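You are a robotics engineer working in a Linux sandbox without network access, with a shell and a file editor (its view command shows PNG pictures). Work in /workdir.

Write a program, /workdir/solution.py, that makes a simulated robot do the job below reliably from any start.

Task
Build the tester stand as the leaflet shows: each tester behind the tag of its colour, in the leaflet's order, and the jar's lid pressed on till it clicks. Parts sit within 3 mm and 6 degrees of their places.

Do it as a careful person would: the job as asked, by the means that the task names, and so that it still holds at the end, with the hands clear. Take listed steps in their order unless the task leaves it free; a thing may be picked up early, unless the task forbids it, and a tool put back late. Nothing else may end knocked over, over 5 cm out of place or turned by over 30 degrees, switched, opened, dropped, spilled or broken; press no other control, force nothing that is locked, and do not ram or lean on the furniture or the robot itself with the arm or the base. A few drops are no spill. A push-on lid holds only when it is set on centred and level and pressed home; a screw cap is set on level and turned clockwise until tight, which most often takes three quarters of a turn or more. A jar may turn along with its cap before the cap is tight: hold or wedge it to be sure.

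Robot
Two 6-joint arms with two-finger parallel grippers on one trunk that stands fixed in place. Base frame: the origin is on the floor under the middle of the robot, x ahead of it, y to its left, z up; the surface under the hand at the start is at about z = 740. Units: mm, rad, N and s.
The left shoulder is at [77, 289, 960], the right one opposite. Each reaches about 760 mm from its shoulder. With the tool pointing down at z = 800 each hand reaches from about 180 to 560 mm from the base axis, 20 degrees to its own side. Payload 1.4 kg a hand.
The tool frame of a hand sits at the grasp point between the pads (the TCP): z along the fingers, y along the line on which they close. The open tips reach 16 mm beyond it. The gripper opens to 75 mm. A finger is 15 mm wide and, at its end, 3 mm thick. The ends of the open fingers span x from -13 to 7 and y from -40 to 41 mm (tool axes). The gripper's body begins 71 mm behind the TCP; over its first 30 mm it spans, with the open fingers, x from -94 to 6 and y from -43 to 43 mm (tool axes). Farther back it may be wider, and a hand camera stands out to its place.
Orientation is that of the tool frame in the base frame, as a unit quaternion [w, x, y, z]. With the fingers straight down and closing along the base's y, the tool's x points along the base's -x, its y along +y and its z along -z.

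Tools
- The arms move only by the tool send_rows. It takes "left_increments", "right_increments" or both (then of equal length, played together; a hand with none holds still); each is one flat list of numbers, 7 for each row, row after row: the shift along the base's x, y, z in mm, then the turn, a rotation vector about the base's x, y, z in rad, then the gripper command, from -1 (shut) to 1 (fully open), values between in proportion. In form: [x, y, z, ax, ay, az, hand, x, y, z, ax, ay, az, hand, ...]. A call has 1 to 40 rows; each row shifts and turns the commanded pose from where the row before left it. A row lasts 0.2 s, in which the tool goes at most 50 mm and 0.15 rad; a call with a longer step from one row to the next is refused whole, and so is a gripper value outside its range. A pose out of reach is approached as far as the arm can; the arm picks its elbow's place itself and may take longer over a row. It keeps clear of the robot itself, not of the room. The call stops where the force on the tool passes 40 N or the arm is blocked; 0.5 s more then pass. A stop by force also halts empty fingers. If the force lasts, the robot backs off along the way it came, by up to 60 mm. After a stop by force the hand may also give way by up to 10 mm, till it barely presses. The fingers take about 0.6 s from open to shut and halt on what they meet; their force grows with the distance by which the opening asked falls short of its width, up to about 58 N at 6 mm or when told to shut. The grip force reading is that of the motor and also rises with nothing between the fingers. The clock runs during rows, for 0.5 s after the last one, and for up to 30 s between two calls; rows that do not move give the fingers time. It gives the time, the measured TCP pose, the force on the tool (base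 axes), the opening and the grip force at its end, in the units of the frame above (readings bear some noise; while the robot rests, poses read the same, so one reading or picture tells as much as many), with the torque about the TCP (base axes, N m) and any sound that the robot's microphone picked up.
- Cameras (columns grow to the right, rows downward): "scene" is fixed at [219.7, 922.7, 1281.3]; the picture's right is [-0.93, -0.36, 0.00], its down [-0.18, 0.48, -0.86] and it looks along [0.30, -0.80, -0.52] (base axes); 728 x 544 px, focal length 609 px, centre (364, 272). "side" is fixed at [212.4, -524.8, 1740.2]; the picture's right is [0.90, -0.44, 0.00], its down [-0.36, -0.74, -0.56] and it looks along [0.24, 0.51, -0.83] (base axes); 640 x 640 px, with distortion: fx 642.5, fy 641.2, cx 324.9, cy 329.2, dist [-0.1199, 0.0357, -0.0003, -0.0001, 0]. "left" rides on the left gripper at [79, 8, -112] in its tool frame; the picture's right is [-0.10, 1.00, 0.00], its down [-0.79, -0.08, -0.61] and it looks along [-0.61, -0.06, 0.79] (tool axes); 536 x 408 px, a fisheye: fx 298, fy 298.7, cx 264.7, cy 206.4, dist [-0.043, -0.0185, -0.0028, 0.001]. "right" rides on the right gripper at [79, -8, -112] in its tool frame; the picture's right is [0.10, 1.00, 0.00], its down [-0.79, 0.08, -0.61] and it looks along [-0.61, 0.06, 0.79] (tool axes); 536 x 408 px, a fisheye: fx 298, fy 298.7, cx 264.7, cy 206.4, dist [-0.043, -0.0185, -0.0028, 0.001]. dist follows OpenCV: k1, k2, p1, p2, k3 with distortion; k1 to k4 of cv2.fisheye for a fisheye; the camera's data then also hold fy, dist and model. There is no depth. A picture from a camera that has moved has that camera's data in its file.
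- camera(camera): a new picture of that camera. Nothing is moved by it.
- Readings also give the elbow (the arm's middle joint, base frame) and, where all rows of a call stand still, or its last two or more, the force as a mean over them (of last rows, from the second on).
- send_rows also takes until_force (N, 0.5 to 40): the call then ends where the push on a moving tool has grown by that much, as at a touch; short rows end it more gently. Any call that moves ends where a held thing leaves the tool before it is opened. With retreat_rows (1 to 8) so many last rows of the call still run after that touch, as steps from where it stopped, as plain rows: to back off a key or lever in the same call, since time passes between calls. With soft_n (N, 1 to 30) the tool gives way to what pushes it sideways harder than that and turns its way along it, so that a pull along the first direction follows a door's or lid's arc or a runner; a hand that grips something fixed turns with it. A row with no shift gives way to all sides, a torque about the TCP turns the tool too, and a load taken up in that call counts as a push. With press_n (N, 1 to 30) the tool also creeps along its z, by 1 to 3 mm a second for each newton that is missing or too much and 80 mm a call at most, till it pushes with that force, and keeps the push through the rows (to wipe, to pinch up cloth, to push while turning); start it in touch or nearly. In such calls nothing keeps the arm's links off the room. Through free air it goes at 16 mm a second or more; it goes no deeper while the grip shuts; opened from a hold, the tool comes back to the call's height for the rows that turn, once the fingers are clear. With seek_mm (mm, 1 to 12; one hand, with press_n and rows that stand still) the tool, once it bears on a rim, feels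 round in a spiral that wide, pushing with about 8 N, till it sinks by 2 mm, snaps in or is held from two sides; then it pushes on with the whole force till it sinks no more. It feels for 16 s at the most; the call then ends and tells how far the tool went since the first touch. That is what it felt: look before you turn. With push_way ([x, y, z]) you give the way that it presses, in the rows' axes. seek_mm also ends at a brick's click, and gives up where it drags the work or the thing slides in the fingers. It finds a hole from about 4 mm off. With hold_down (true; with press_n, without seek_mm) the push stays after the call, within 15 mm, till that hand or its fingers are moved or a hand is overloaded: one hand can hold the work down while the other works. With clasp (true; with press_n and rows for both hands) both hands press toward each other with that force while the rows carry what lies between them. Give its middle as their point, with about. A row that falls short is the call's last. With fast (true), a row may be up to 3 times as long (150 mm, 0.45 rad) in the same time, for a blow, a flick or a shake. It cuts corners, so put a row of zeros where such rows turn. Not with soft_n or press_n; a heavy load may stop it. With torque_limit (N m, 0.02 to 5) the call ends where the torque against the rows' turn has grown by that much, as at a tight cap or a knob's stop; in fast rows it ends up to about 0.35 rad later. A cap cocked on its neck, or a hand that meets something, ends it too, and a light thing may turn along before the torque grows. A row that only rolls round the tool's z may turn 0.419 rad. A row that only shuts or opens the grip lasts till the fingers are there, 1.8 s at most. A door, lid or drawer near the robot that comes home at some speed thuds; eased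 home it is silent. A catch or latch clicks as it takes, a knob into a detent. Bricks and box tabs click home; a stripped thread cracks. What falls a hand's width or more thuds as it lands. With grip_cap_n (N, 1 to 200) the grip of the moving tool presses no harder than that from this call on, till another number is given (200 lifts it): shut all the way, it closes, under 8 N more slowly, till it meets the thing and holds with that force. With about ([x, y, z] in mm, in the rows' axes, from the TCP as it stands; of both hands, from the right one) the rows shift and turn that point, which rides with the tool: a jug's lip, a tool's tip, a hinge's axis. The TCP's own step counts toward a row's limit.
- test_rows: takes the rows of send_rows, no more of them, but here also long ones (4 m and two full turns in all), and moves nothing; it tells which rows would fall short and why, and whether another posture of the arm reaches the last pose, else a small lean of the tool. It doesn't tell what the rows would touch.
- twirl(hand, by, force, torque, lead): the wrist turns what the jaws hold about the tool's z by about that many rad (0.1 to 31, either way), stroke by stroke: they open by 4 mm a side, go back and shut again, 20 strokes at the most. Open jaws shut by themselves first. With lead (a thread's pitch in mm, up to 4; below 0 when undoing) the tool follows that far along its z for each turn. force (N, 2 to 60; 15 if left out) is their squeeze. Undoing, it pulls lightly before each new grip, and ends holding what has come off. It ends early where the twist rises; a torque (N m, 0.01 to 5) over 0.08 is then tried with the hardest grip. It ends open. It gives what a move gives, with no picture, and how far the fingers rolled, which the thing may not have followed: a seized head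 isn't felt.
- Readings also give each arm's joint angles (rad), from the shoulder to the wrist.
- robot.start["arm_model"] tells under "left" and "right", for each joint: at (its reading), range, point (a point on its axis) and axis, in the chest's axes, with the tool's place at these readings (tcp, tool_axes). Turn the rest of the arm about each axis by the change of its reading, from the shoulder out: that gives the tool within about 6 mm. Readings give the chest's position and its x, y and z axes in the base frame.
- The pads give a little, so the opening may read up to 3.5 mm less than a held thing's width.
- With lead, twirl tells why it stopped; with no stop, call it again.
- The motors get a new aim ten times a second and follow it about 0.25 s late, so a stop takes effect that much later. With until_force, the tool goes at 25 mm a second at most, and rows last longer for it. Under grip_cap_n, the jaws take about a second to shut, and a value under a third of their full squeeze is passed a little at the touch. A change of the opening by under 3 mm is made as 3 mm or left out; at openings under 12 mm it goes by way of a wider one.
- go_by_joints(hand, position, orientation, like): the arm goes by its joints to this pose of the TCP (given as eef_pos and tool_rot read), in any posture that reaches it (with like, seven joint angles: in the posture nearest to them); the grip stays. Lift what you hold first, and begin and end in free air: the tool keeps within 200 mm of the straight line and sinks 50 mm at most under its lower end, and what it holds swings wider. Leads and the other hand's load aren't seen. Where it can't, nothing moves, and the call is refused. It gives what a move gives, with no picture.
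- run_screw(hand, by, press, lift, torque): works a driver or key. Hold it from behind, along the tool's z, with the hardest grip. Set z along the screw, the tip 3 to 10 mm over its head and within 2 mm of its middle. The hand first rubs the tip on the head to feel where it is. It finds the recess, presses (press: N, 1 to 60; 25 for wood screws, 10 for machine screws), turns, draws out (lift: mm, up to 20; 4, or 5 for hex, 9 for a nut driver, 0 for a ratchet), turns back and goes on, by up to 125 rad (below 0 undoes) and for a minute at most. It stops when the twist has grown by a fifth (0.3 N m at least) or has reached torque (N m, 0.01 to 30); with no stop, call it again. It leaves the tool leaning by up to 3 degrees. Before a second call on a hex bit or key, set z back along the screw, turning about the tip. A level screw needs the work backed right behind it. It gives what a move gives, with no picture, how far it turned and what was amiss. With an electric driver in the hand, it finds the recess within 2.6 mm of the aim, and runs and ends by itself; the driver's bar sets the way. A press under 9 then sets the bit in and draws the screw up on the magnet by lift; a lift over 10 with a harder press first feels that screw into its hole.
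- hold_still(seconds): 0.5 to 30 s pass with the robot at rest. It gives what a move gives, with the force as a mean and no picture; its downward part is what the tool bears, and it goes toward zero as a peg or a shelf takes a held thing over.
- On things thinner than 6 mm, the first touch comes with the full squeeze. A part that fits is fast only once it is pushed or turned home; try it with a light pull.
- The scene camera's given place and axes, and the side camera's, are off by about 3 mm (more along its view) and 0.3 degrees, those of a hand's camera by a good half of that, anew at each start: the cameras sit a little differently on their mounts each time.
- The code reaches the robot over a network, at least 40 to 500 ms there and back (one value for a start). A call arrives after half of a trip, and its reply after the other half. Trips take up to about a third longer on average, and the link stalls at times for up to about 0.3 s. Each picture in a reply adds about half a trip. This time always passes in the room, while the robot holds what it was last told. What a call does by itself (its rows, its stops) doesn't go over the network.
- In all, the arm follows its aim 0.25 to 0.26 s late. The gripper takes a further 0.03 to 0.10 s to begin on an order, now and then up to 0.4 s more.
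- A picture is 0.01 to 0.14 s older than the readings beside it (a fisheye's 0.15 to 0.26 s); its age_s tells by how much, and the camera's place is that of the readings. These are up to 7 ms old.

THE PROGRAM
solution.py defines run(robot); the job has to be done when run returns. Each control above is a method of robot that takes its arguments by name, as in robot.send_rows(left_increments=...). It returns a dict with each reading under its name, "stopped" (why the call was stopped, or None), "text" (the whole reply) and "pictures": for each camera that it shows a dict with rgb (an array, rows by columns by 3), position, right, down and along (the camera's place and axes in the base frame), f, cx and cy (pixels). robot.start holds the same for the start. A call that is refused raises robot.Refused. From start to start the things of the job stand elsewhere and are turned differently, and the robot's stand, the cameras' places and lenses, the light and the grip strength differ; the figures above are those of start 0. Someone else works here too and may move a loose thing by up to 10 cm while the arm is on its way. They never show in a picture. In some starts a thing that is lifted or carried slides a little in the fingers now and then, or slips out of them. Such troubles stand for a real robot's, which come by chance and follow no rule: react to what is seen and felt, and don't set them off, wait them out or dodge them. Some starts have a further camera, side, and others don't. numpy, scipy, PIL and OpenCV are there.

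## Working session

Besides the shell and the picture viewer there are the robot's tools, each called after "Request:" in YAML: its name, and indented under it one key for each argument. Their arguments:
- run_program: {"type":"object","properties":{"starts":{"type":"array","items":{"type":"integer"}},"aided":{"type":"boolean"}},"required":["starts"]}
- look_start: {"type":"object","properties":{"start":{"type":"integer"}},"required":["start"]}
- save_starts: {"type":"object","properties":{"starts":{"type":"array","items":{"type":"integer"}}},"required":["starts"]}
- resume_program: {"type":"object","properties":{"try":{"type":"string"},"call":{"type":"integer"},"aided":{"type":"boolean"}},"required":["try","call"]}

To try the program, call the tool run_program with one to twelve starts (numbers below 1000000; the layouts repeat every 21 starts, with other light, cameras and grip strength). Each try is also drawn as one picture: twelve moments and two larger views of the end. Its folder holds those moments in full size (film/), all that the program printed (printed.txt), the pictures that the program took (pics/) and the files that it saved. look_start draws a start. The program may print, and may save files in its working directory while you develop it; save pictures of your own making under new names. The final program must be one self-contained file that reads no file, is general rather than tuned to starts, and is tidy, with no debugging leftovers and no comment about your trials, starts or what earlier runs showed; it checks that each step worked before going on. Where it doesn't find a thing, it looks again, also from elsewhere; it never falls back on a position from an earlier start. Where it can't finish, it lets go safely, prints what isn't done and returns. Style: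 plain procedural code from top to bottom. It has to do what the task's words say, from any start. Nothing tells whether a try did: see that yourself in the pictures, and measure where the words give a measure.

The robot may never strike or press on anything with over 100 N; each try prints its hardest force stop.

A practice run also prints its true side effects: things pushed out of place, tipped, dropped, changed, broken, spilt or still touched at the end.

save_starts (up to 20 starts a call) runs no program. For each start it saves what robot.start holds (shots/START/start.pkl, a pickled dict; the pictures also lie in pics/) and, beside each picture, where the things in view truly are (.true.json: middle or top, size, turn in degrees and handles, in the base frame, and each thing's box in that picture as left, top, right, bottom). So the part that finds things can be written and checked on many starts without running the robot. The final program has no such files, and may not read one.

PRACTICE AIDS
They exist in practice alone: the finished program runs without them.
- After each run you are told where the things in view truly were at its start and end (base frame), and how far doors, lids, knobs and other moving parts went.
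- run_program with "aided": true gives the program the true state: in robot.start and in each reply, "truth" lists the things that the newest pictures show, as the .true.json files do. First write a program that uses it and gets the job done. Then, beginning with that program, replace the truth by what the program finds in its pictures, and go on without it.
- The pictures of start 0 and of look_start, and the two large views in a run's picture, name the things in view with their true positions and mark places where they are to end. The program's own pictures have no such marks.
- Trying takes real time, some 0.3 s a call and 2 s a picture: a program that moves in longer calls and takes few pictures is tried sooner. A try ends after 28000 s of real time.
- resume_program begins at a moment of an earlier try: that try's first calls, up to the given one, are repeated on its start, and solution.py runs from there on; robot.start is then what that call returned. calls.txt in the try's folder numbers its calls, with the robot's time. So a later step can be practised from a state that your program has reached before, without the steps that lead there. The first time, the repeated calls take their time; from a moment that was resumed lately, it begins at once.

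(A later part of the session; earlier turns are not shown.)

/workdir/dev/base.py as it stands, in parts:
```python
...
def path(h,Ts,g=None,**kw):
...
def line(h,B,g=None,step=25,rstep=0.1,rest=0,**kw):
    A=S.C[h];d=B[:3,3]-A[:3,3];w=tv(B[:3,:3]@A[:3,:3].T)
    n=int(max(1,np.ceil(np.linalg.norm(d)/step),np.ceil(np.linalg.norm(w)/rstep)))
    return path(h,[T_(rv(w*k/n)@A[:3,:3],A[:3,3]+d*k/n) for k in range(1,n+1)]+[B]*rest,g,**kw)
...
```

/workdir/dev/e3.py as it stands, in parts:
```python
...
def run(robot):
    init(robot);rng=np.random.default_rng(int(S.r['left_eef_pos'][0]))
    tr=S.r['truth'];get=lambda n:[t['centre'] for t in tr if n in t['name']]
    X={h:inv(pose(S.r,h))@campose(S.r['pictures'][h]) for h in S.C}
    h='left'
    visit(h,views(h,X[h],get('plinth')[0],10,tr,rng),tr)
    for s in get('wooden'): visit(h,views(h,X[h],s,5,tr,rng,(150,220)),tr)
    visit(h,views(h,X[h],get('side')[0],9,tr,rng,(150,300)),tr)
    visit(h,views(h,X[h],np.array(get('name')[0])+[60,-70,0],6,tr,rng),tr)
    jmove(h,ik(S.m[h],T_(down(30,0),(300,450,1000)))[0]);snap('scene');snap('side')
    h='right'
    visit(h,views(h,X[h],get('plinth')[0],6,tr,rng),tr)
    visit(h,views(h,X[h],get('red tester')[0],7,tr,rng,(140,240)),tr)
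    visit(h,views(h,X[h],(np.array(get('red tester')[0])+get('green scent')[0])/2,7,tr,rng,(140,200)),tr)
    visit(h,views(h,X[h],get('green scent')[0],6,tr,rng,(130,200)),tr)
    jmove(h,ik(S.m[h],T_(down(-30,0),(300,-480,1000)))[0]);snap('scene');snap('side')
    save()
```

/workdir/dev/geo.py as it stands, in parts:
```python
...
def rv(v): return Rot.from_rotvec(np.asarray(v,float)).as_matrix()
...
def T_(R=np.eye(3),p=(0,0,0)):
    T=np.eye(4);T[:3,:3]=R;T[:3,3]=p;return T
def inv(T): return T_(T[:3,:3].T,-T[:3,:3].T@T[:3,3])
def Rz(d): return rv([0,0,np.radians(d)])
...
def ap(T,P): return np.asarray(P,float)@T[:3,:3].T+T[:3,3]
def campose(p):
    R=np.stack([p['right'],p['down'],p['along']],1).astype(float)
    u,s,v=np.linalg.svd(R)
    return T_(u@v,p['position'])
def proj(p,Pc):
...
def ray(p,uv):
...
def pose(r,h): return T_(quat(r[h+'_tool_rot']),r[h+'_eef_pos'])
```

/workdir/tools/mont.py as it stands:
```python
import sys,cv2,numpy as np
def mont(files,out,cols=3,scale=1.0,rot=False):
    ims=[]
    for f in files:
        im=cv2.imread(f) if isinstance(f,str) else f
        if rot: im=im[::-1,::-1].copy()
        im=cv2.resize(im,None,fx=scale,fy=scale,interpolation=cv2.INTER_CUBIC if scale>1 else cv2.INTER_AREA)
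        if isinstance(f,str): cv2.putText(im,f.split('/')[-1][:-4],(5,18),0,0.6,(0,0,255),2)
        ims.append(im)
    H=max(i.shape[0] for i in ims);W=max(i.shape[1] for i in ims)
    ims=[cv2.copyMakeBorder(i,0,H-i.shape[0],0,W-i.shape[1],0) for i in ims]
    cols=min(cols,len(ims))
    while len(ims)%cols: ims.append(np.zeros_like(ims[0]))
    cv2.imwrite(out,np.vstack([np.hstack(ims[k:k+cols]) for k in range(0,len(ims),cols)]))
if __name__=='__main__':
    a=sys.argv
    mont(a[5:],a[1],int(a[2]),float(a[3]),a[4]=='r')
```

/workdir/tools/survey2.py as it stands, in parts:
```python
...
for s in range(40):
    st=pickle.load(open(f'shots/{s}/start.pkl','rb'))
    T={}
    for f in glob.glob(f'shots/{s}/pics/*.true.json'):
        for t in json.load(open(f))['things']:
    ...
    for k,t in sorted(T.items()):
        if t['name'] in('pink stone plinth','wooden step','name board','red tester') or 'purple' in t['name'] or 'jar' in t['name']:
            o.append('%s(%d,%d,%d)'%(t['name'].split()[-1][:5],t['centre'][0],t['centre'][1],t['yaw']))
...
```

View /workdir/viz/a.png

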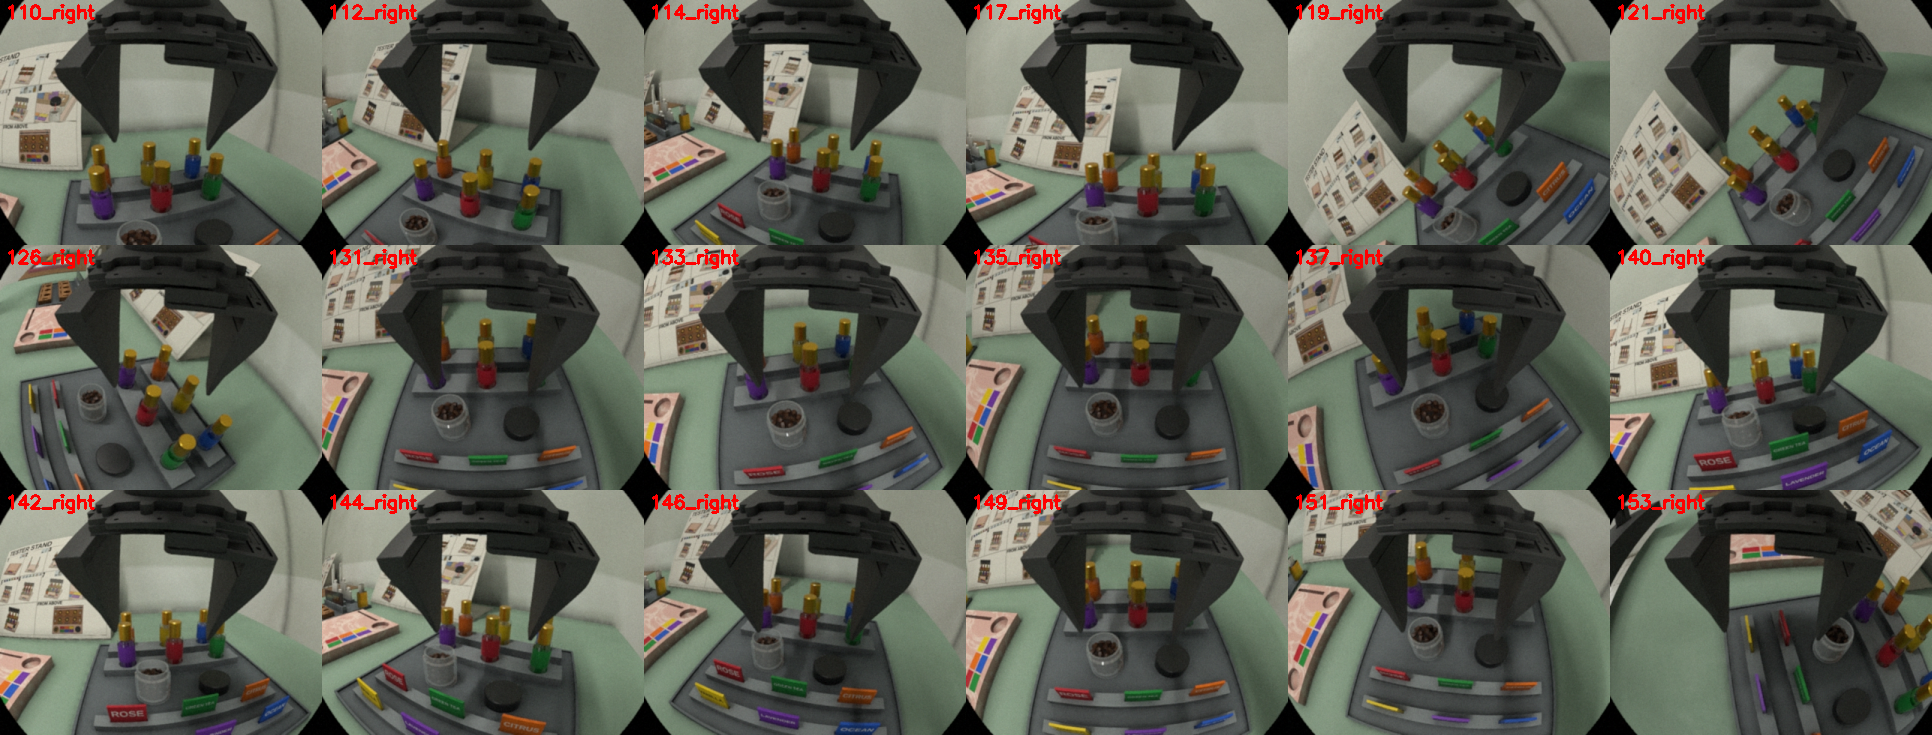

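```bash
cd /workdir; python3 - <<'E'
import cv2,numpy as np
def c(n,y0,x0):
    im=cv2.imread(f'runs/007_start1/pics/{n}.png')[::-1,::-1][y0:y0+220,x0:x0+320]
    return np.clip(cv2.resize(im,None,fx=3,fy=3,interpolation=cv2.INTER_CUBIC)*1.35,0,255).astype(np.uint8)
cv2.imwrite('viz/a.png',np.vstack([np.hstack([c('140_right',185,80),c('126_right',170,50)]),np.hstack([c('060_left',130,90),c('082_left',160,10)]),np.hstack([c('026_left',185,70),c('070_left',140,100)])]))
E
```

```text
(no output)
```

View /workdir/viz/a.png

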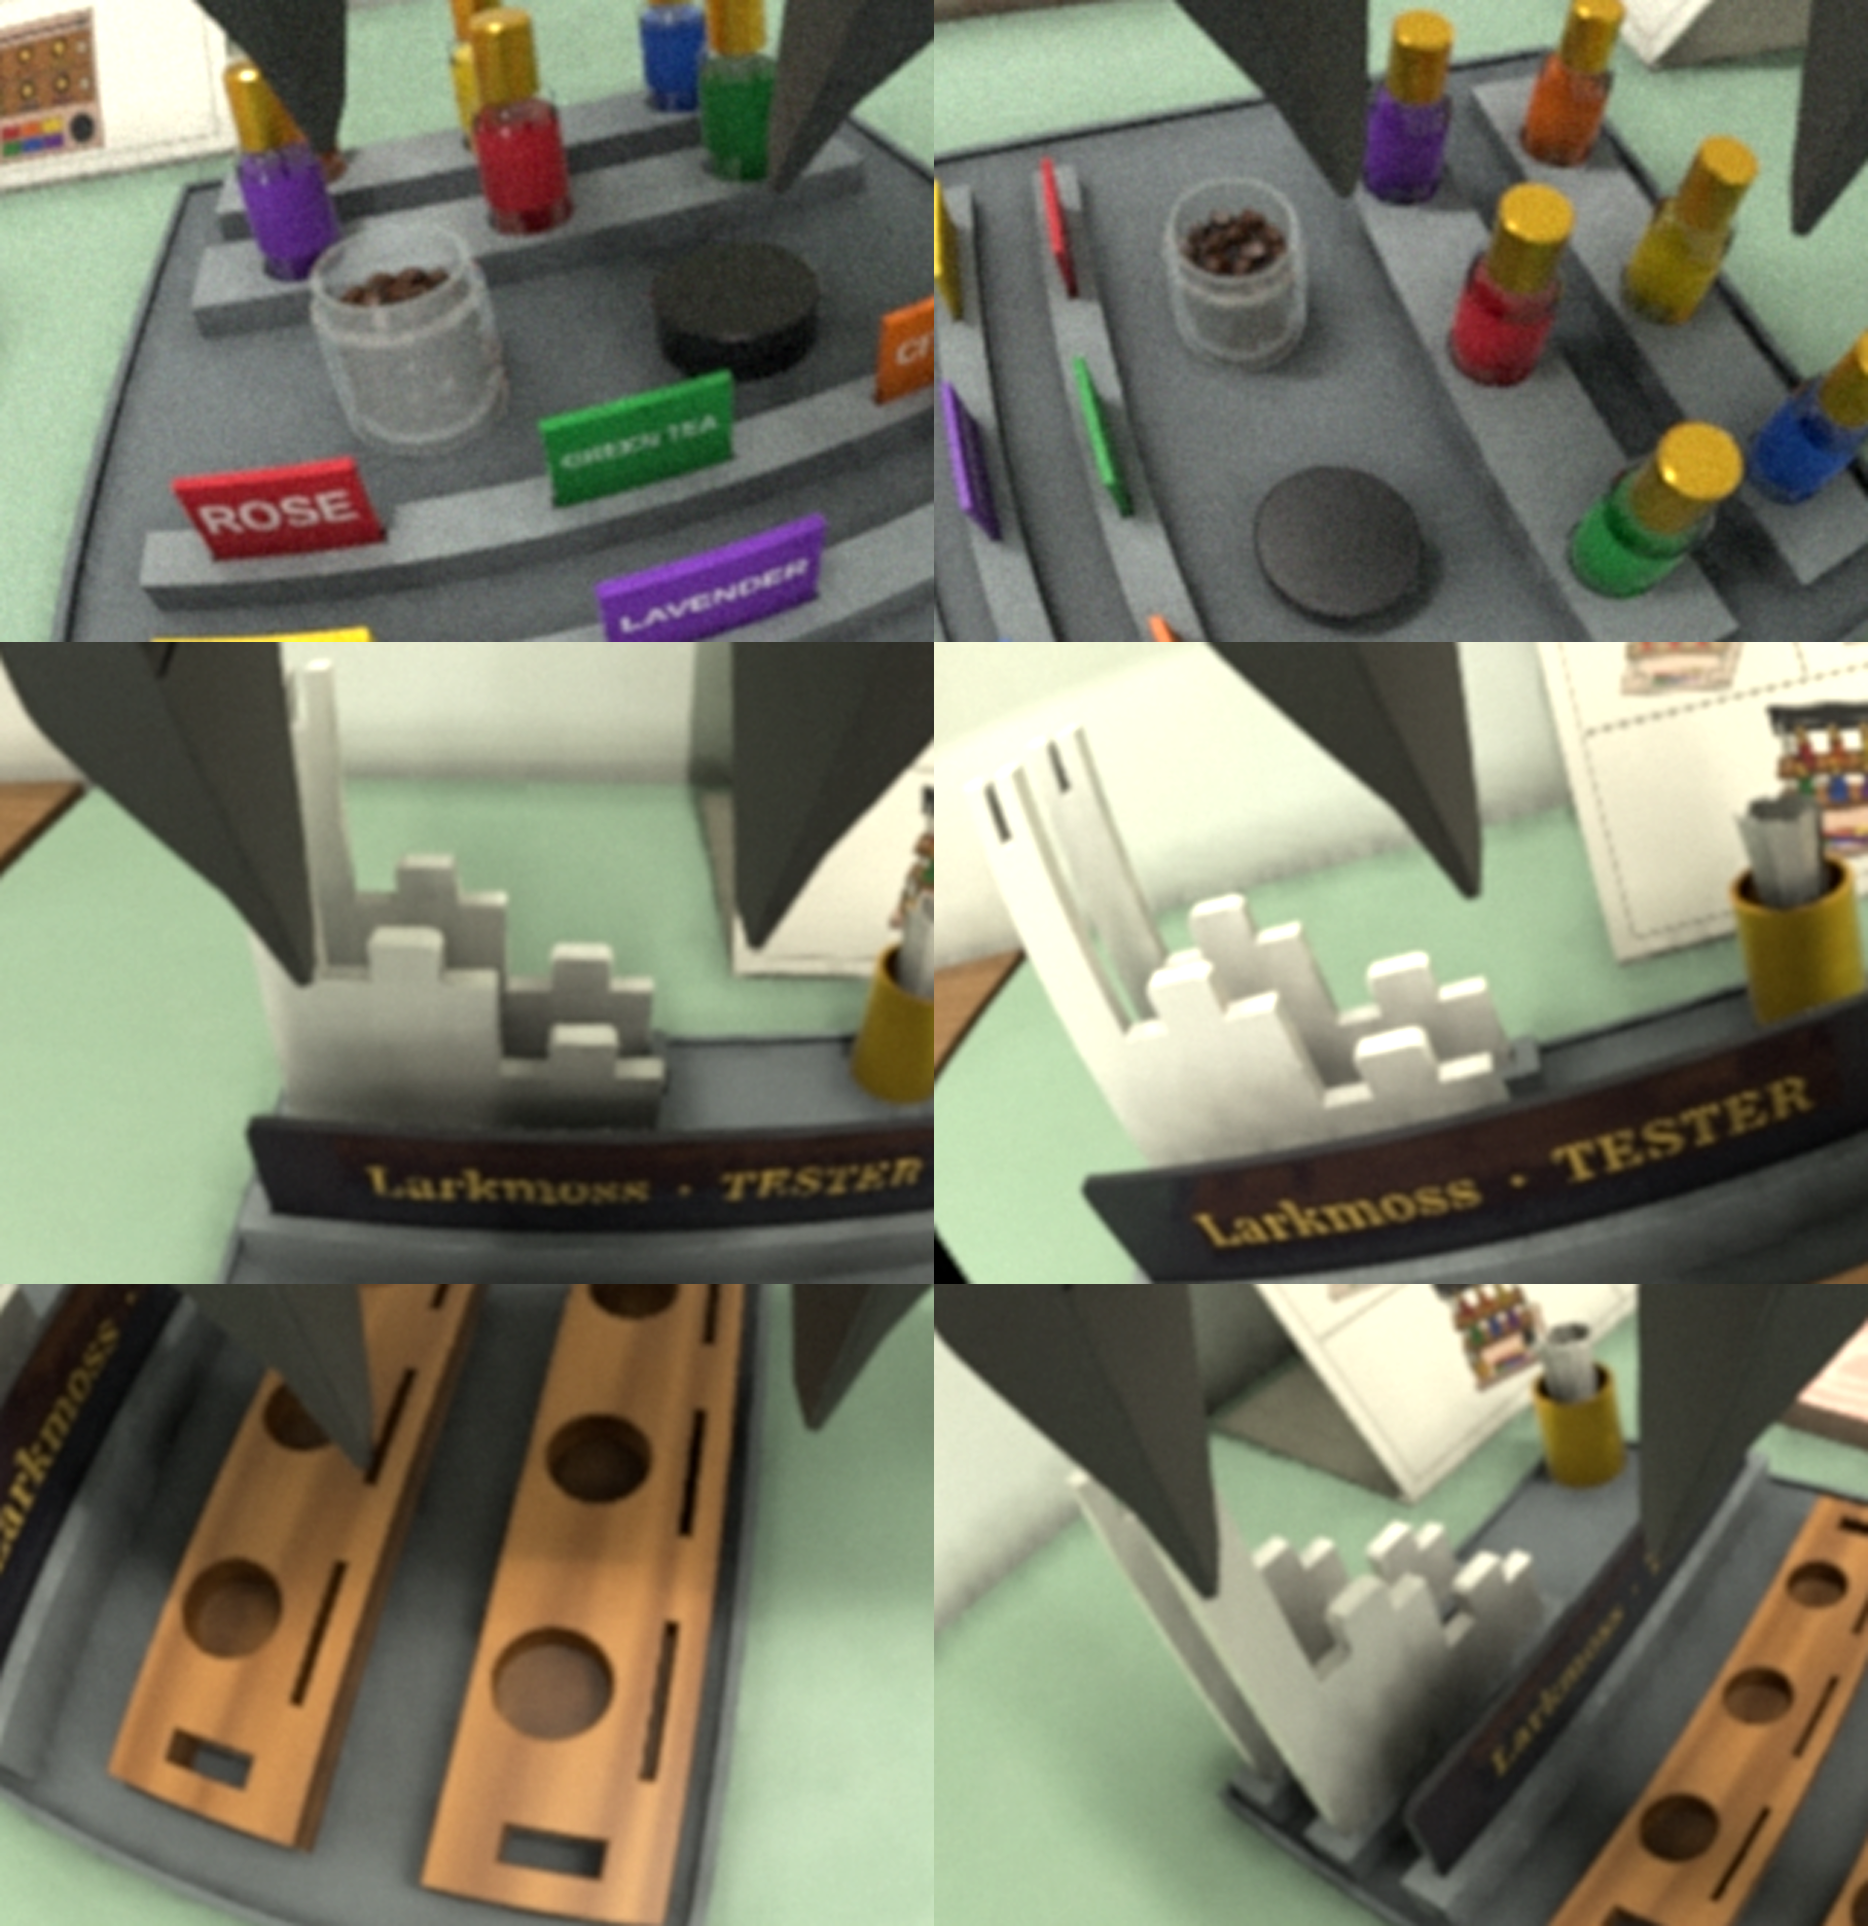

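```bash
cd /workdir; cat > tools/rect0.py <<'E'
import sys;sys.path[:0]=['dev','tools']
from geo import *
import pickle,json,glob
def truth(s):
    T={}
    for f in glob.glob(f'shots/{s}/pics/*.true.json'):
        for t in json.load(open(f))['things']: T[(t['name'],tuple(t['centre']))]=t
    return [t for k,t in sorted(T.items())]
def rect(p,C,O,u,v,ur,vr,k=3):
    U,V=np.meshgrid(np.arange(ur[0],ur[1],1/k),np.arange(vr[1],vr[0],-1/k))
    P=ap(inv(C)@O,U[...,None]*np.array(u,float)+V[...,None]*np.array(v,float))
    uv=proj(p,P).astype(np.float32)
    return cv2.remap(p['rgb'],uv[...,0],uv[...,1],cv2.INTER_CUBIC)
def gridon(im,ur,vr,k,step=10):
    im=np.ascontiguousarray(np.clip(im,0,255).astype(np.uint8)[...,::-1])
    for u in range(int(np.ceil(ur[0]/step))*step,int(ur[1]),step):
        x=int((u-ur[0])*k);cv2.line(im,(x,0),(x,6),(0,0,255))
        if u%(2*step)==0:cv2.putText(im,str(u),(x-10,16),0,0.35,(0,0,255))
        for v in range(int(np.ceil(vr[0]/step))*step,int(vr[1]),step):
            cv2.circle(im,(x,int((vr[1]-v)*k)),1,(255,0,0),-1)
    for v in range(int(np.ceil(vr[0]/step))*step,int(vr[1]),step):
        if v%(2*step)==0:cv2.putText(im,str(v),(0,int((vr[1]-v)*k)+4),0,0.35,(0,0,255))
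    return im
if __name__=='__main__':
  from mont import mont
  out=[]
  for name,cam,off,u,v,ur,vr,k in [('plinth','side',(0,0,10),(1,0,0),(0,1,0),(-125,125),(-105,105),3),('name board','scene',(0,0,-32),(1,0,0),(0,1,0),(-150,170),(-190,140),2.5),('red tester','side',(0,0,-28),(1,0,0),(0,1,0),(-150,150),(-200,120),2.5),('stepped','scene',(-4,0,0),(0,1,0),(0,0,1),(-80,80),(-90,90),4)]:
    A=[]
    for s in range(40):
        st=pickle.load(open(f'shots/{s}/start.pkl','rb'));p=st['pictures'][cam]
        t=[t for t in truth(s) if name in t['name']][0]
        A.append(rect(p,campose(p),T_(Rz(t['yaw']),t['centre'])@T_(p=off),u,v,ur,vr,k))
    out.append(gridon(np.median(A,0)*1.2,ur,vr,k))
  mont(out,'viz/a.png',2)
E
python3 tools/rect0.py
```

```text
(no output)
```

View /workdir/viz/a.png

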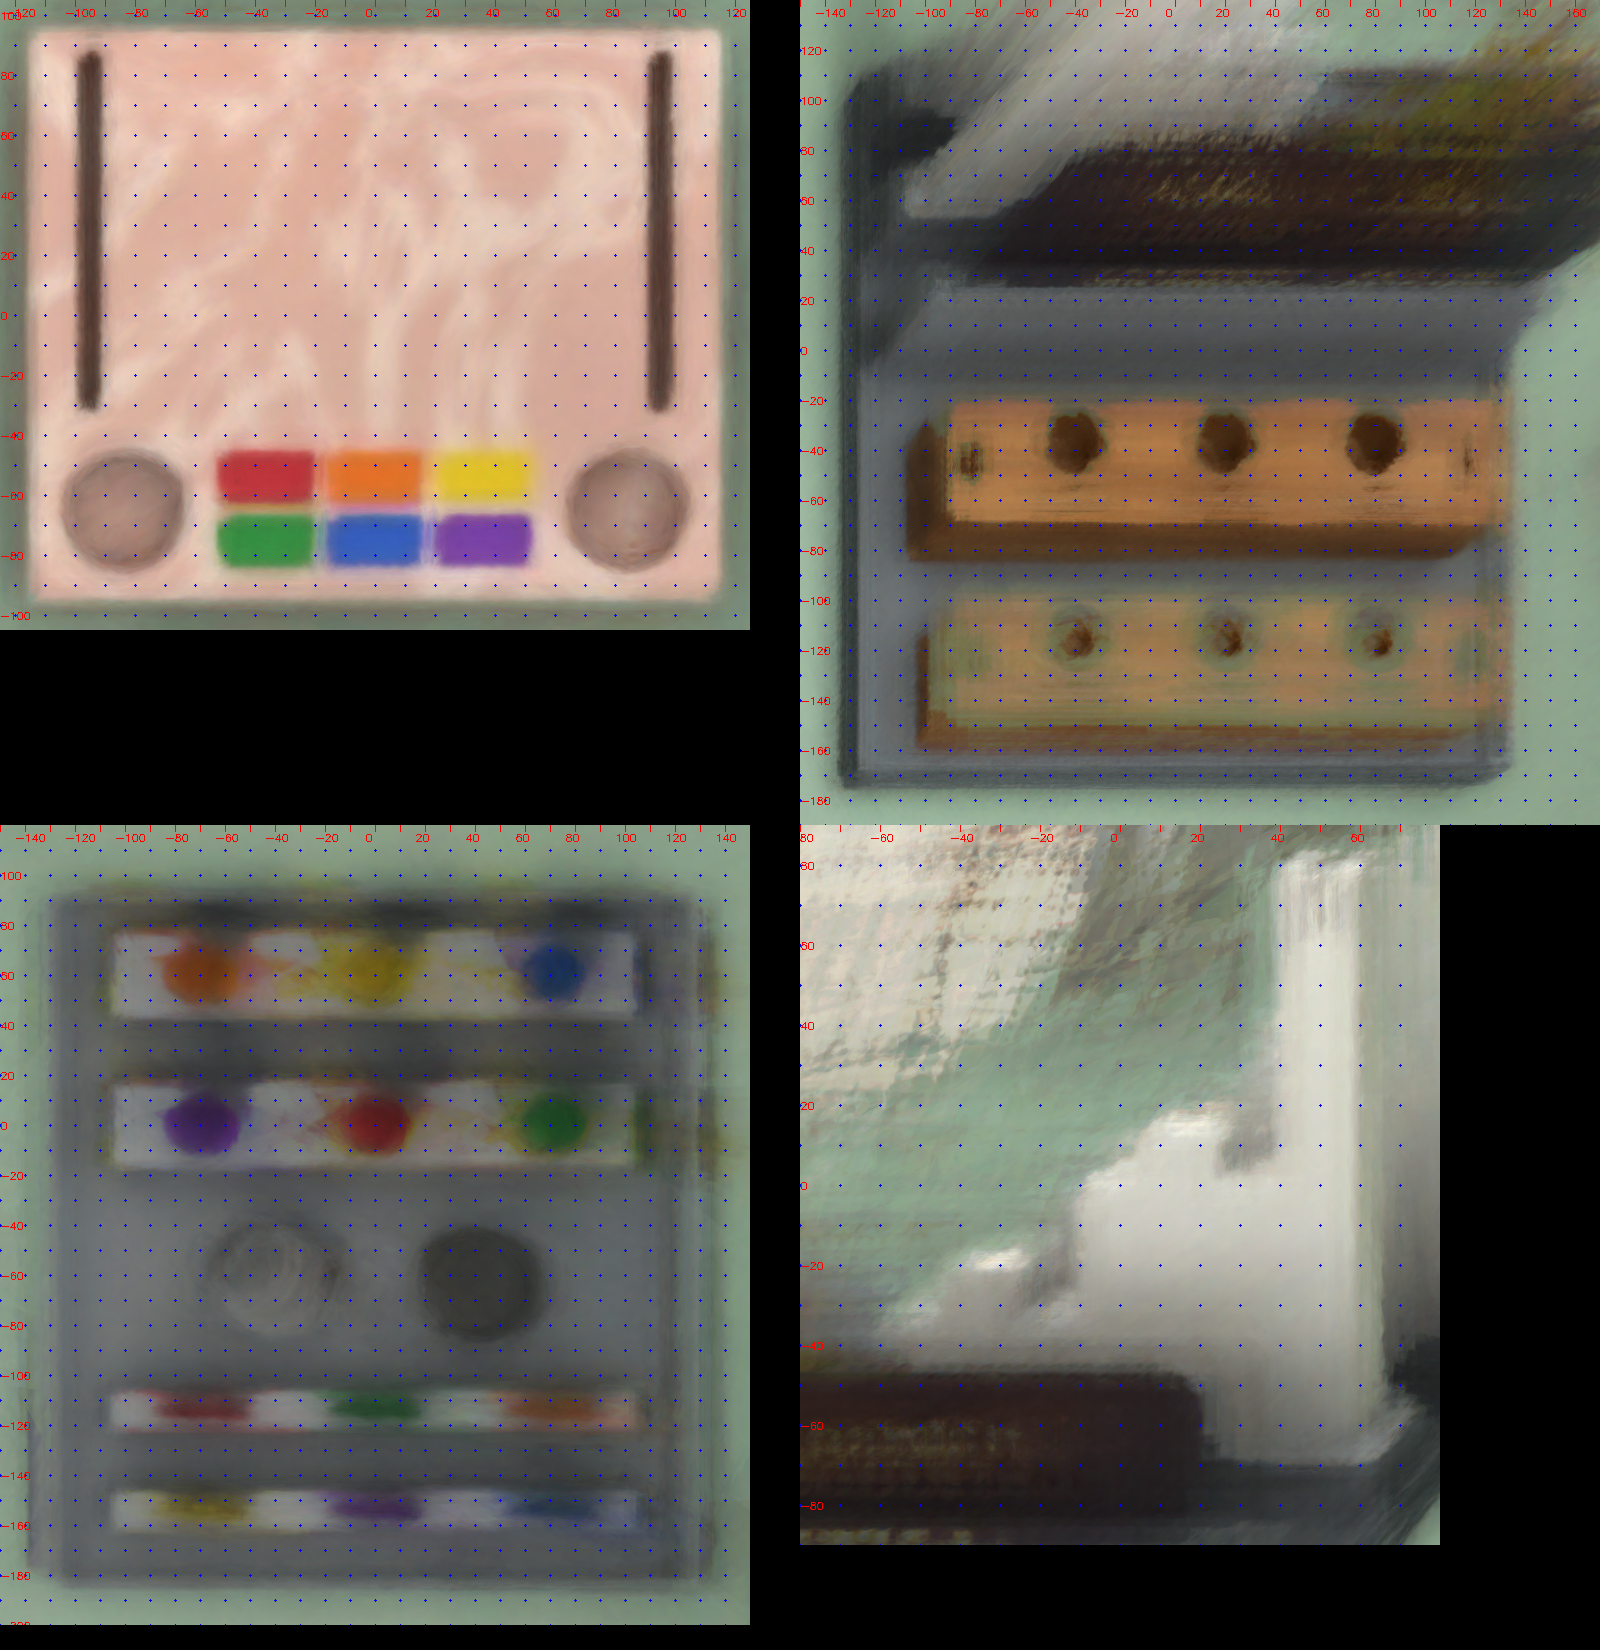

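```bash
cd /workdir; cat > dev/vis.py <<'E'
from geo import *
from scipy.spatial import ConvexHull
MAT=dict(table=(128,160,135),stone=(215,175,160),well=(150,115,105),slot=(65,50,45),wood=(160,108,62),hole=(70,45,25),
 white=(215,213,200),board=(38,32,36),tray=(92,95,98),rail=(118,120,118),gold=(190,145,35),brass=(150,115,20),dark=(45,35,15),lid=(48,46,44),glass=(135,135,132),
 paper=(200,200,190),finger=(52,52,48),beans=(70,45,35),wall=(175,178,165),
 red=(185,40,50),orange=(220,110,35),yellow=(215,185,35),green=(45,140,60),blue=(45,90,185),purple=(120,60,165))
def hull(V,mat,edges=True):
    V=np.array(V,float);H=ConvexHull(V)
    planes=[]
    for e in H.equations:
        if not any(np.abs(e-p).max()<1e-4 for p in planes):planes.append(e)
    planes=np.array(planes);V=V[H.vertices];on=np.abs(V@planes[:,:3].T+planes[:,3])<1e-4
    E=[(V[i],V[j]) for i in range(len(V)) for j in range(i) if (on[i]&on[j]).sum()>=2] if edges else []
    return dict(planes=planes,V=V,mat=mat,edges=E)
def box(x,y,z,mat,edges=True): return hull([(a,b,c) for a in x for b in y for c in z],mat,edges)
def patch(x,y,z,mat):
    s=box(x,y,(z-1,z+0.02),mat);s['edges']=[e for e in s['edges'] if min(e[0][2],e[1][2])>z];return s
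def cyl(x,y,z,r,mat,rims=(0,1),limb=True):
    return dict(cyl=(x,y,z[0],z[1],r),mat=mat,rims=[z[k] for k in rims],limb=limb,V=np.array([(x-r,y-r,z[0]),(x+r,y+r,z[1])]))
def disc(x,y,z,r,mat): return cyl(x,y,(z-1,z+0.02),r,mat,(1,),False)
def shape(solids,counts=None,step=2.0):
    P,Tn,G,cn=[],[],[],[]
    def num(L):
        cn.append(max(2,int(L/step)) if counts is None else counts[len(cn)]);return cn[-1]
    for k,s in enumerate(solids):
        for a,b in s.get('edges',[]):
            L=np.linalg.norm(b-a);n=num(L);f=(np.arange(n)+0.5)/n
            P.append(a+f[:,None]*(b-a));Tn.append(np.tile((b-a)/L,(n,1)))
        for z in s.get('rims',[]):
            x,y,_,_,r=s['cyl'];n=num(6.3*r);a=np.arange(n)*2*np.pi/n
            P.append(np.c_[x+r*np.cos(a),y+r*np.sin(a),np.full(n,z)]);Tn.append(np.c_[-np.sin(a),np.cos(a),np.zeros(n)])
    nfix=sum(map(len,P));limbs=[]
    for s in solids:
        if s.get('limb'):
            x,y,z0,z1,r=s['cyl'];n=num(z1-z0)
            for sg in(-1,1):
                P.append(np.c_[np.full(n,x),np.full(n,y),z0+(np.arange(n)+0.5)/n*(z1-z0)]);Tn.append(np.tile([0,0,1.],(n,1)));limbs.append(np.full(n,sg*r))
    V=np.vstack([s['V'] for s in solids])
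    if not P: P=[np.zeros((0,3))];Tn=[np.zeros((0,3))]
    return dict(solids=solids,P=np.vstack(P),T=np.vstack(Tn),G=np.concatenate([np.full(len(p),k) for k,p in enumerate(P)]),
        limb=np.concatenate([np.zeros(nfix)]+limbs),lo=V.min(0),hi=V.max(0),counts=cn)
def edge_points(sh,eye):
    P=sh['P'].copy();k=sh['limb']!=0
    if k.any():
        r=sh['limb'][k];d=eye[:2]-P[k,:2];L=np.linalg.norm(d,axis=1);d/=L[:,None]
        c=np.minimum(np.abs(r)/L,1);s=np.sqrt(1-c*c)
        P[k,:2]+=(np.abs(r)*c)[:,None]*d+(r*s)[:,None]*np.c_[-d[:,1],d[:,0]]
    return P
def hit(s,o,D):
    if 'planes' in s:
        N=s['planes'][:,:3];den=D@N.T;t=-(N@o+s['planes'][:,3])/np.where(np.abs(den)<1e-9,1e-9,den)
        tin=np.where(den<=-1e-9,t,-np.inf);k=tin.argmax(1);t0=tin[np.arange(len(D)),k];t1=np.where(den>-1e-9,t,np.inf).min(1)
        return t0,t1,N[k]
    x,y,z0,z1,r=s['cyl'];p=o[:2]-(x,y);a=(D[:,:2]**2).sum(1)+1e-12;b=D[:,:2]@p;q=b*b-a*(p@p-r*r);sq=np.sqrt(np.maximum(q,0))
    dz=np.where(np.abs(D[:,2])<1e-9,1e-9,D[:,2]);ta,tb=(z0-o[2])/dz,(z1-o[2])/dz
    ts=(-b-sq)/a;tz=np.minimum(ta,tb);t0=np.maximum(ts,tz);t1=np.where(q>0,np.minimum((-b+sq)/a,np.maximum(ta,tb)),-np.inf)
    N=np.where((ts>tz)[:,None],np.c_[(p+ts[:,None]*D[:,:2])/r,np.zeros(len(D))],np.c_[np.zeros((len(D),2)),-np.sign(dz)])
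    return t0,t1,N
def cast(items,o,D,full=False):
    """items: (shape, world pose). Depth, log colour, item index along the rays."""
    t=np.where(D[:,2]<-1e-3,(740-o[2])/np.minimum(D[:,2],-1e-3),5000);p=o+t[:,None]*D
    on=(p[:,0]>130)&(p[:,0]<950)&(np.abs(p[:,1]-80)<650)&(t<5000)
    col=np.where(on[:,None],MAT['table'],MAT['wall']).astype(float);who=np.where(on,-1,-2);t=np.where(on,t,5000)
    mats=np.where(on,'table','wall').astype('U8');nz=np.ones(len(D))
    for k,(sh,W) in enumerate(items):
        R=W[:3,:3];ol=(o-W[:3,3])@R;Dl=D@R
        iv=1/np.where(np.abs(Dl)<1e-9,1e-9,Dl);a,b=(sh['lo']-ol)*iv,(sh['hi']-ol)*iv
        t0,t1=np.minimum(a,b).max(1),np.maximum(a,b).min(1);I=np.nonzero((t0<t1)&(t1>0)&(t0<t))[0]
        if not len(I):continue
        Dl=Dl[I]
        for s in sh['solids']:
            t0,t1,N=hit(s,ol,Dl);m=(t0<t1)&(t0>0)&(t0<t[I]);J=I[m]
            if not len(J):continue
            t[J]=t0[m];who[J]=k;z=N[m]@R[2]
            col[J]=np.array(MAT[s['mat']])*(SHADE.get(s['mat'],0.66)+(1-SHADE.get(s['mat'],0.66))*np.maximum(z,-0.3))[:,None]
            if full:mats[J]=s['mat'];nz[J]=z
    return (t,col,who,mats,nz) if full else (t,col,who)
SHADE={'finger':1.0,'paper':1.0,'white':0.8,'board':0.8}
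def render(items,p,C,k=1):
    H,W=p['rgb'].shape[:2];uv=np.stack(np.meshgrid((np.arange(W*k)+.5)/k-.5,(np.arange(H*k)+.5)/k-.5),-1).reshape(-1,2)
    return cast(items,C[:3,3],ray(p,uv+PIX)@C[:3,:3].T)[1].reshape(H*k,W*k,3)
PIX=0.5
def pix(p,Pc): return proj(p,Pc)-PIX
def lg(c): return np.log(c+10.0)
def samples(items,use,p,C,gap=3.0):
    """Visible model edges in a picture."""
    o=C[:3,3];Ci=inv(C);H,W=p['rgb'].shape[:2];A=[]
    for k in use:
        sh,Wk=items[k];P=ap(Wk,edge_points(sh,ap(inv(Wk),o)));Tn=sh['T']@Wk[:3,:3].T
        Pc=ap(Ci,P);uv=pix(p,Pc);tg=pix(p,Pc+0.5*Tn@C[:3,:3])-uv;L=np.linalg.norm(tg,axis=1)+1e-9
        ok=(Pc[:,2]>0.45*np.linalg.norm(Pc,axis=1))&(uv[:,0]>4)&(uv[:,0]<W-5)&(uv[:,1]>4)&(uv[:,1]<H-5)&(L>0.12*p['f']/np.linalg.norm(Pc,axis=1))
        if p.get('model')=='fisheye':ok&=np.hypot(uv[:,0]-p['cx'],uv[:,1]-p['cy'])<275
        cell=np.floor(np.cumsum(L*4)/gap);ok&=np.r_[True,np.diff(cell)>0][:len(ok)]
        I=np.nonzero(ok)[0]
        A.append((np.full(len(I),k),I,P[I],uv[I],np.c_[-tg[I,1],tg[I,0]]/L[I,None],sh['G'][I]))
    s=dict(zip(('k','i','P','uv','n','g'),map(np.concatenate,zip(*A))))
    d=s['P']-o;L=np.linalg.norm(d,axis=1);t=cast(items,o,d/L[:,None])[0]
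    s=pick(s,t>L-0.6)
    uv=s['uv'][:,None]+np.array([-2.5,-0.4,0.4,2.5])[:,None]*s['n'][:,None]
    t,col,who=cast(items,o,ray(p,uv.reshape(-1,2)+PIX)@C[:3,:3].T)
    c=lg(col).reshape(-1,4,3);who=who.reshape(-1,4);ci,co=c[:,2]-c[:,1],c[:,3]-c[:,0];m=np.linalg.norm(ci,axis=1)+1e-9
    s['dir']=ci/m[:,None];s['con']=m;s['clean']=np.linalg.norm(co-ci,axis=1)<0.35*m;s['ab']=c[:,1:3]
    t=t.reshape(-1,4);L=np.linalg.norm(s['P']-o,axis=1)
    hidden=((t<L[:,None]-6)&(who!=s['k'][:,None])).any(1)
    return pick(s,(m>0.22)&~hidden&(who>-2).all(1))
def pick(s,m): return {k:v[m] for k,v in s.items()}
def look(im,uv):
    uv=uv.astype(np.float32);sh=uv.shape[:-1];uv=uv.reshape(-1,2);n=len(uv);uv=np.vstack([uv,np.zeros((-n%256,2),np.float32)]).reshape(-1,256,2)
    if n==0:return np.zeros(sh+im.shape[2:],np.float32)
    return cv2.remap(im,uv[...,0],uv[...,1],cv2.INTER_LINEAR,borderMode=cv2.BORDER_REPLICATE).reshape(-1,*im.shape[2:])[:n].reshape(sh+im.shape[2:])
def smooth(p,sig):
    key=('blur',sig)
    if key not in p:p[key]=cv2.GaussianBlur(p['rgb'].astype(np.float32),(0,0),sig)
    return p[key]
def measure(p,s,reach):
    """Offset along the normal to the best fitting edge, and its strength."""
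    off=np.arange(-reach-1.5,reach+1.51,0.5);tg=np.c_[s['n'][:,1],-s['n'][:,0]];im=smooth(p,0.7)
    uv=s['uv'][:,None]+off[:,None]*s['n'][:,None]
    I=sum(look(im,uv+a*tg[:,None]) for a in(-1.2,0,1.2))/3
    g=np.einsum('nsc,nc->ns',I[:,4:]-I[:,:-4],s['dir']/np.exp(s['ab'].mean(1)))
    Lg=lg(I);dl=Lg[:,4:]-Lg[:,:-4];gl=np.einsum('nsc,nc->ns',dl,s['dir']);cos=gl/(np.linalg.norm(dl,axis=2)+1e-6)
    off=off[2:-2];peak=(g[:,1:-1]>=g[:,:-2])&(g[:,1:-1]>g[:,2:])
    q=np.clip(gl/(0.3*s['con'][:,None]),0,1.3)*(cos>0.5)*(gl>0.05)
    sc=q[:,1:-1]*peak*np.exp(-0.5*(off[1:-1]/reach)**2);k=sc.argmax(1)+1;r=np.arange(len(k))
    a,b,c=g[r,k-1],g[r,k],g[r,k+1];d=off[k]+0.25*(a-c)/np.minimum(a-2*b+c,-1e-9)
    q=np.where(sc.max(1)>0.1,np.minimum(q[r,k],1),0)
    return np.where(q>0,d,0),q
def pixjac(p,C,P):
    """d(pixel)/d(world twist): n x 2 x 6."""
    Pc=ap(inv(C),P);u=proj(p,Pc);J=np.stack([(proj(p,Pc+0.1*C[a,:3])-u)*10 for a in range(3)],-1)
    return np.concatenate([J,np.cross(P[:,None],J)],-1)
def twist(W):
    """Map a local (shift, turn) of frame W to a world twist."""
    R,p=W[:3,:3],W[:3,3];A=np.zeros((6,6));A[:3,:3]=R;A[3:,3:]=R;A[:3,3:]=np.cross(p,R.T).T;return A
def bump(d): return T_(rv(d[3:]),d[:3])
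def sweep(p,s,B,rng,floor=1.5,n=500):
    """Best z (unit normal prior) for pixel displacements B z."""
    M=B.reshape(-1,B.shape[2]);w,V=np.linalg.eigh(M.T@M/len(B));amp=np.sqrt(np.maximum(w,0));keep=amp>floor*0.5
    if not keep.any():return np.zeros(B.shape[2]),1.0
    V,amp=V[:,keep],amp[keep]
    if len(B)>250:m=rng.permutation(len(B))[:250];s,B=pick(s,m),B[m]
    B=B@V;Z=np.zeros((1,len(amp)));spread=amp*1.3;sig=min(4.0,max(1.0,2**np.round(np.log2(amp.max()/4))))
    while True:
        im=lg(smooth(p,sig));Z=np.vstack([Z,Z[rng.integers(len(Z),size=n)]+rng.normal(size=(n,len(amp)))*spread/amp])
        uv=s['uv']+np.einsum('nak,zk->zna',B,Z);d=look(im,uv+s['n']*sig)-look(im,uv-s['n']*sig)
        g=np.einsum('znc,nc->zn',d,s['dir']);g=1.5*g-0.5*np.linalg.norm(d,axis=2)
        sc=np.clip(g/(0.35*s['con']),-0.3,1).mean(1)-0.006*(Z**2).sum(1)
        o=np.argsort(-sc);Z=Z[o[:10]]
        if spread.max()<0.7:return V@Z[0],sc[o[0]]
        spread=np.minimum(spread,spread.max()*0.55);sig=min(sig,max(1.0,2**np.round(np.log2(spread.max()/1.5))))
def overlay(p,s,d=None,q=None,k=2,rot=None):
    im=cv2.resize(p['rgb'][...,::-1],None,fx=k,fy=k,interpolation=cv2.INTER_CUBIC);im=np.clip(im*1.2,0,255).astype(np.uint8)
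    for i,u in enumerate(s['uv']):
        c=(0,255,0) if q is None or (q[i]>0 and abs(d[i])<1) else (0,0,255)
        cv2.circle(im,tuple(np.round(((u+.5)*k-.5)*16).astype(int)),14,c,-1,cv2.LINE_AA,4)
    return np.ascontiguousarray(im[::-1,::-1]) if (p.get('model')=='fisheye' if rot is None else rot) else im
E
cat > dev/parts.py <<'E'
from vis import *
COL=['red','orange','yellow','green','blue','purple']
D0=dict(pl_x=115,pl_y=95,sl_x=95,sl_w=4.4,sl_y0=-32.4,sl_y1=88.4,we_x=84,we_y=-65,we_r=20.4,sw_p=36,sw_w=16,sw_y0=-84,sw_y1=-66,sw_y2=-63,sw_y3=-45,
 st_x=108,st_y=24,mo_x=95,mo_w=4.4,mo_y0=-10.4,mo_y1=10.4,ho_p=58,ho_y=6,ho_r=13,ts_w=18.4,ts_y0=-17,ts_y1=-13,
 sd_t=4,sd_y0=-60,sd_y1=-10,sd_y2=40,sd_y3=60,sd_z1=42,sd_z2=77,sd_z3=155,te_a=-35,te_b=15,te_w=10,te_h=15,te_c=1.5,no_y0=47.6,no_y1=52.4,no_z=137,
 bd_x=111,bd_t=2,bd_z=60,tg_x=18,tg_t=1.5,tg_z=30,te_r=12,te_z=42,ca_r=9,ca_z=46,ca_top=72,
 cu_r=20,cu_z=55,cu_ri=18,bl_r=9,bl_z=85,ja_r=20,ja_z=32,ja_rn=17.5,ja_top=40,ja_be=15,ja_bz=28,li_r=20,li_z=13,
 lt_x=133,lt_y0=-174,lt_y1=113,lt_z=10,lr_x=118,lr_w=8,lr_z=20,ls_w=10,ls_x0=-123,ls_x1=10,ls_z=18,
 rt_x=126,rt_y0=-184,rt_y1=92,rr_x=105,rr_w=17.5,rr_z=16,rg_w=8,rg_z=16,rg_y=-113.5,rg_y2=-153.5)
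def plate(poly,t,mat): return hull([(x,y,z) for x in(-t,t) for y,z in poly],mat)
def solids(kind,D):
    d=type('d',(),D);pm=lambda a,c=0:(c-a,c+a)
    if kind=='plinth':
        S=[box(pm(d.pl_x),pm(d.pl_y),(0,20),'stone')]
        for s in(-1,1):S+=[patch(pm(d.sl_w,s*d.sl_x),(d.sl_y0,d.sl_y1),20,'slot'),disc(s*d.we_x,d.we_y,20,d.we_r,'well')]
        return S+[patch(pm(d.sw_w,d.sw_p*(k%3-1)),(d.sw_y2,d.sw_y3) if k<3 else(d.sw_y0,d.sw_y1),20,c) for k,c in enumerate(COL)]
    if kind=='step':
        S=[box(pm(d.st_x),pm(d.st_y),(0,16),'wood')]+[patch(pm(d.mo_w,s*d.mo_x),(d.mo_y0,d.mo_y1),16,'hole') for s in(-1,1)]
        for k in(-1,0,1):S+=[disc(k*d.ho_p,d.ho_y,16,d.ho_r,'hole'),patch(pm(d.ts_w,k*d.ho_p),(d.ts_y0,d.ts_y1),16,'hole')]
        return S
    if kind=='side':
        x=pm(d.sd_t);S=[box(x,(d.sd_y0,d.sd_y1),(0,d.sd_z1),'white'),box(x,(d.sd_y1,d.sd_y2),(0,d.sd_z2),'white'),box(x,(d.sd_y2,d.sd_y3),(0,d.no_z),'white'),
          box(x,(d.sd_y2,d.no_y0),(d.no_z,d.sd_z3),'white'),box(x,(d.no_y1,d.sd_y3),(d.no_z,d.sd_z3),'white')]
        for y,z in((d.te_a,d.sd_z1),(d.te_b,d.sd_z2)):
            w,h,c=d.te_w,d.te_h,d.te_c;S.append(plate([(y-w,z),(y+w,z),(y+w,z+h-c),(y+w-c,z+h),(y-w+c,z+h),(y-w,z+h-c)],d.sd_t,'white'))
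        return S
    if kind=='board':return [box(pm(d.bd_x),pm(d.bd_t),(0,d.bd_z),'board')]
    if kind.startswith('tag'):return [box(pm(d.tg_x),pm(d.tg_t),(0,d.tg_z),kind[4:])]
    if kind.startswith('tester'):return [cyl(0,0,(0,d.te_z),d.te_r,kind[7:],()),cyl(0,0,(d.ca_z,d.ca_top),d.ca_r,'gold')]
    if kind=='cup':return [cyl(0,0,(0,d.cu_z),d.cu_r,'brass'),disc(0,0,d.cu_z,d.cu_ri,'dark'),cyl(0,0,(d.cu_z,d.bl_z),d.bl_r,'paper',(),False)]
    if kind=='jar':return [cyl(0,0,(0,d.ja_z),d.ja_r,'glass',(0,)),cyl(0,0,(d.ja_z,d.ja_top),d.ja_rn,'glass',(1,))]
    if kind=='lid':return [cyl(0,0,(0,d.li_z),d.li_r,'lid')]
    if kind=='ltray':
        return [box(pm(d.lt_x),(d.lt_y0,d.lt_y1),(0,6),'tray'),box(pm(d.lr_x),pm(d.lr_w),(6,d.lr_z),'rail')]+[box((d.ls_x0,d.ls_x1),pm(d.ls_w,y),(6,d.ls_z),'rail') for y in(45,88)]
    if kind=='rtray':
        return [box(pm(d.rt_x),(d.rt_y0,d.rt_y1),(0,6),'tray')]+[box(pm(d.rr_x),pm(d.rr_w,y),(6,d.rr_z),'rail') for y in(0,60.5)]+[box(pm(d.rr_x),pm(d.rg_w,y),(6,d.rg_z),'rail') for y in(d.rg_y,d.rg_y2)]
KINDS=['plinth','step','side','board','cup','jar','lid','ltray','rtray']+['tag '+c for c in COL]+['tester '+c for c in COL]
def shapes(D): return {k:shape(solids(k,D)) for k in KINDS}
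E
python3 - <<'E'
import sys;sys.path[:0]=['dev','tools']
from rect0 import *
np.set_printoptions(precision=2,suppress=True,linewidth=200)
for ref,names in(('name board',['stepped','wooden']),('red tester',['tester','tag'])):
  A={}
  for s in range(21):
    T=truth(s);r=[t for t in T if t['name']==ref][0]
    for n in names:
        for k,t in enumerate([t for t in T if n in t['name']]):
            A.setdefault((t['name'],k if n in('stepped','wooden') else 0),[]).append(np.r_[(np.array(t['centre'])-r['centre'])@Rz(r['yaw']),t['yaw']-r['yaw']])
  for k,v in A.items(): print(k,np.median(v,0),np.mean(v,0),np.std(v,0))
E
```

```text
('stepped side', 0) [-55.    45.09  47.    90.  ] [-54.99  45.18  47.    90.  ] [0.42 0.45 0.   0.  ]
('stepped side', 1) [-54.99  88.05  47.    90.  ] [-54.88  88.07  47.    90.  ] [0.74 0.49 0.   0.  ]
('wooden step', 0) [  -0.18 -138.36  -24.      0.  ] [  14.9  -186.59  -26.29   35.57] [37.97 62.58  2.91 73.82]
('wooden step', 1) [ -0.08 -62.07 -24.     0.  ] [  0.55 -63.76 -24.     0.48] [2.84 7.31 0.   2.13]
('blue tester', 0) [70. 60.  0.  0.] [70.04 59.96  0.    0.  ] [0.34 0.43 0.   0.  ]
('green tester', 0) [70.03 -0.    0.    0.  ] [70.02 -0.09  0.    0.  ] [0.24 0.46 0.   0.  ]
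('orange tester', 0) [-70.  60.   0.   0.] [-69.95  60.06   0.     0.  ] [0.23 0.43 0.   0.  ]
('red tester', 0) [0. 0. 0. 0.] [0. 0. 0. 0.] [0. 0. 0. 0.]
('yellow tester', 0) [-0.05 60.01  0.    0.  ] [ 0.02 59.91  0.    0.  ] [0.21 0.32 0.   0.  ]
('blue scent tag', 0) [  70. -154.  -21.    0.] [  69.86 -154.09  -21.      0.  ] [0.57 0.42 0.   0.  ]
('green scent tag', 0) [  -0.01 -114.04  -21.      0.  ] [  -0.15 -114.1   -21.      0.  ] [0.71 0.14 0.   0.  ]
('orange scent tag', 0) [  70. -114.  -21.    0.] [  69.87 -114.1   -21.      0.  ] [0.73 0.38 0.   0.  ]
('red scent tag', 0) [ -70.02 -114.    -21.      0.  ] [ -70.08 -113.97  -21.      0.  ] [0.68 0.51 0.   0.  ]
('yellow scent tag', 0) [ -70.18 -154.    -21.      0.  ] [ -70.09 -154.01  -21.      0.  ] [0.66 0.51 0.   0.  ]
```

```bash
cd /workdir; python3 - <<'E'
import sys;sys.path[:0]=['dev','tools']
from rect0 import *
from mont import mont
out=[]
for s in (1,34):
    st=pickle.load(open(f'shots/{s}/start.pkl','rb'));p=st['pictures']['scene']
    E=pose(st,'left');ur=(-130,130);vr=(-30,200)
    out.append(gridon(rect(p,campose(p),E@T_(p=(0,38,0)),(1,0,0),(0,0,-1),ur,vr,3)*2.0,ur,vr,3))
for h in('left','right'):
    im=np.median([pickle.load(open(f'shots/{s}/start.pkl','rb'))['pictures'][h]['rgb'] for s in (3,)],0)
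    im=cv2.resize(np.clip(im*2.2,0,255).astype(np.uint8)[120:],None,fx=1.8,fy=1.8,interpolation=cv2.INTER_CUBIC)
    out.append(im[...,::-1])
mont(out,'viz/a.png',2)
E
```

```text
(no output)
```

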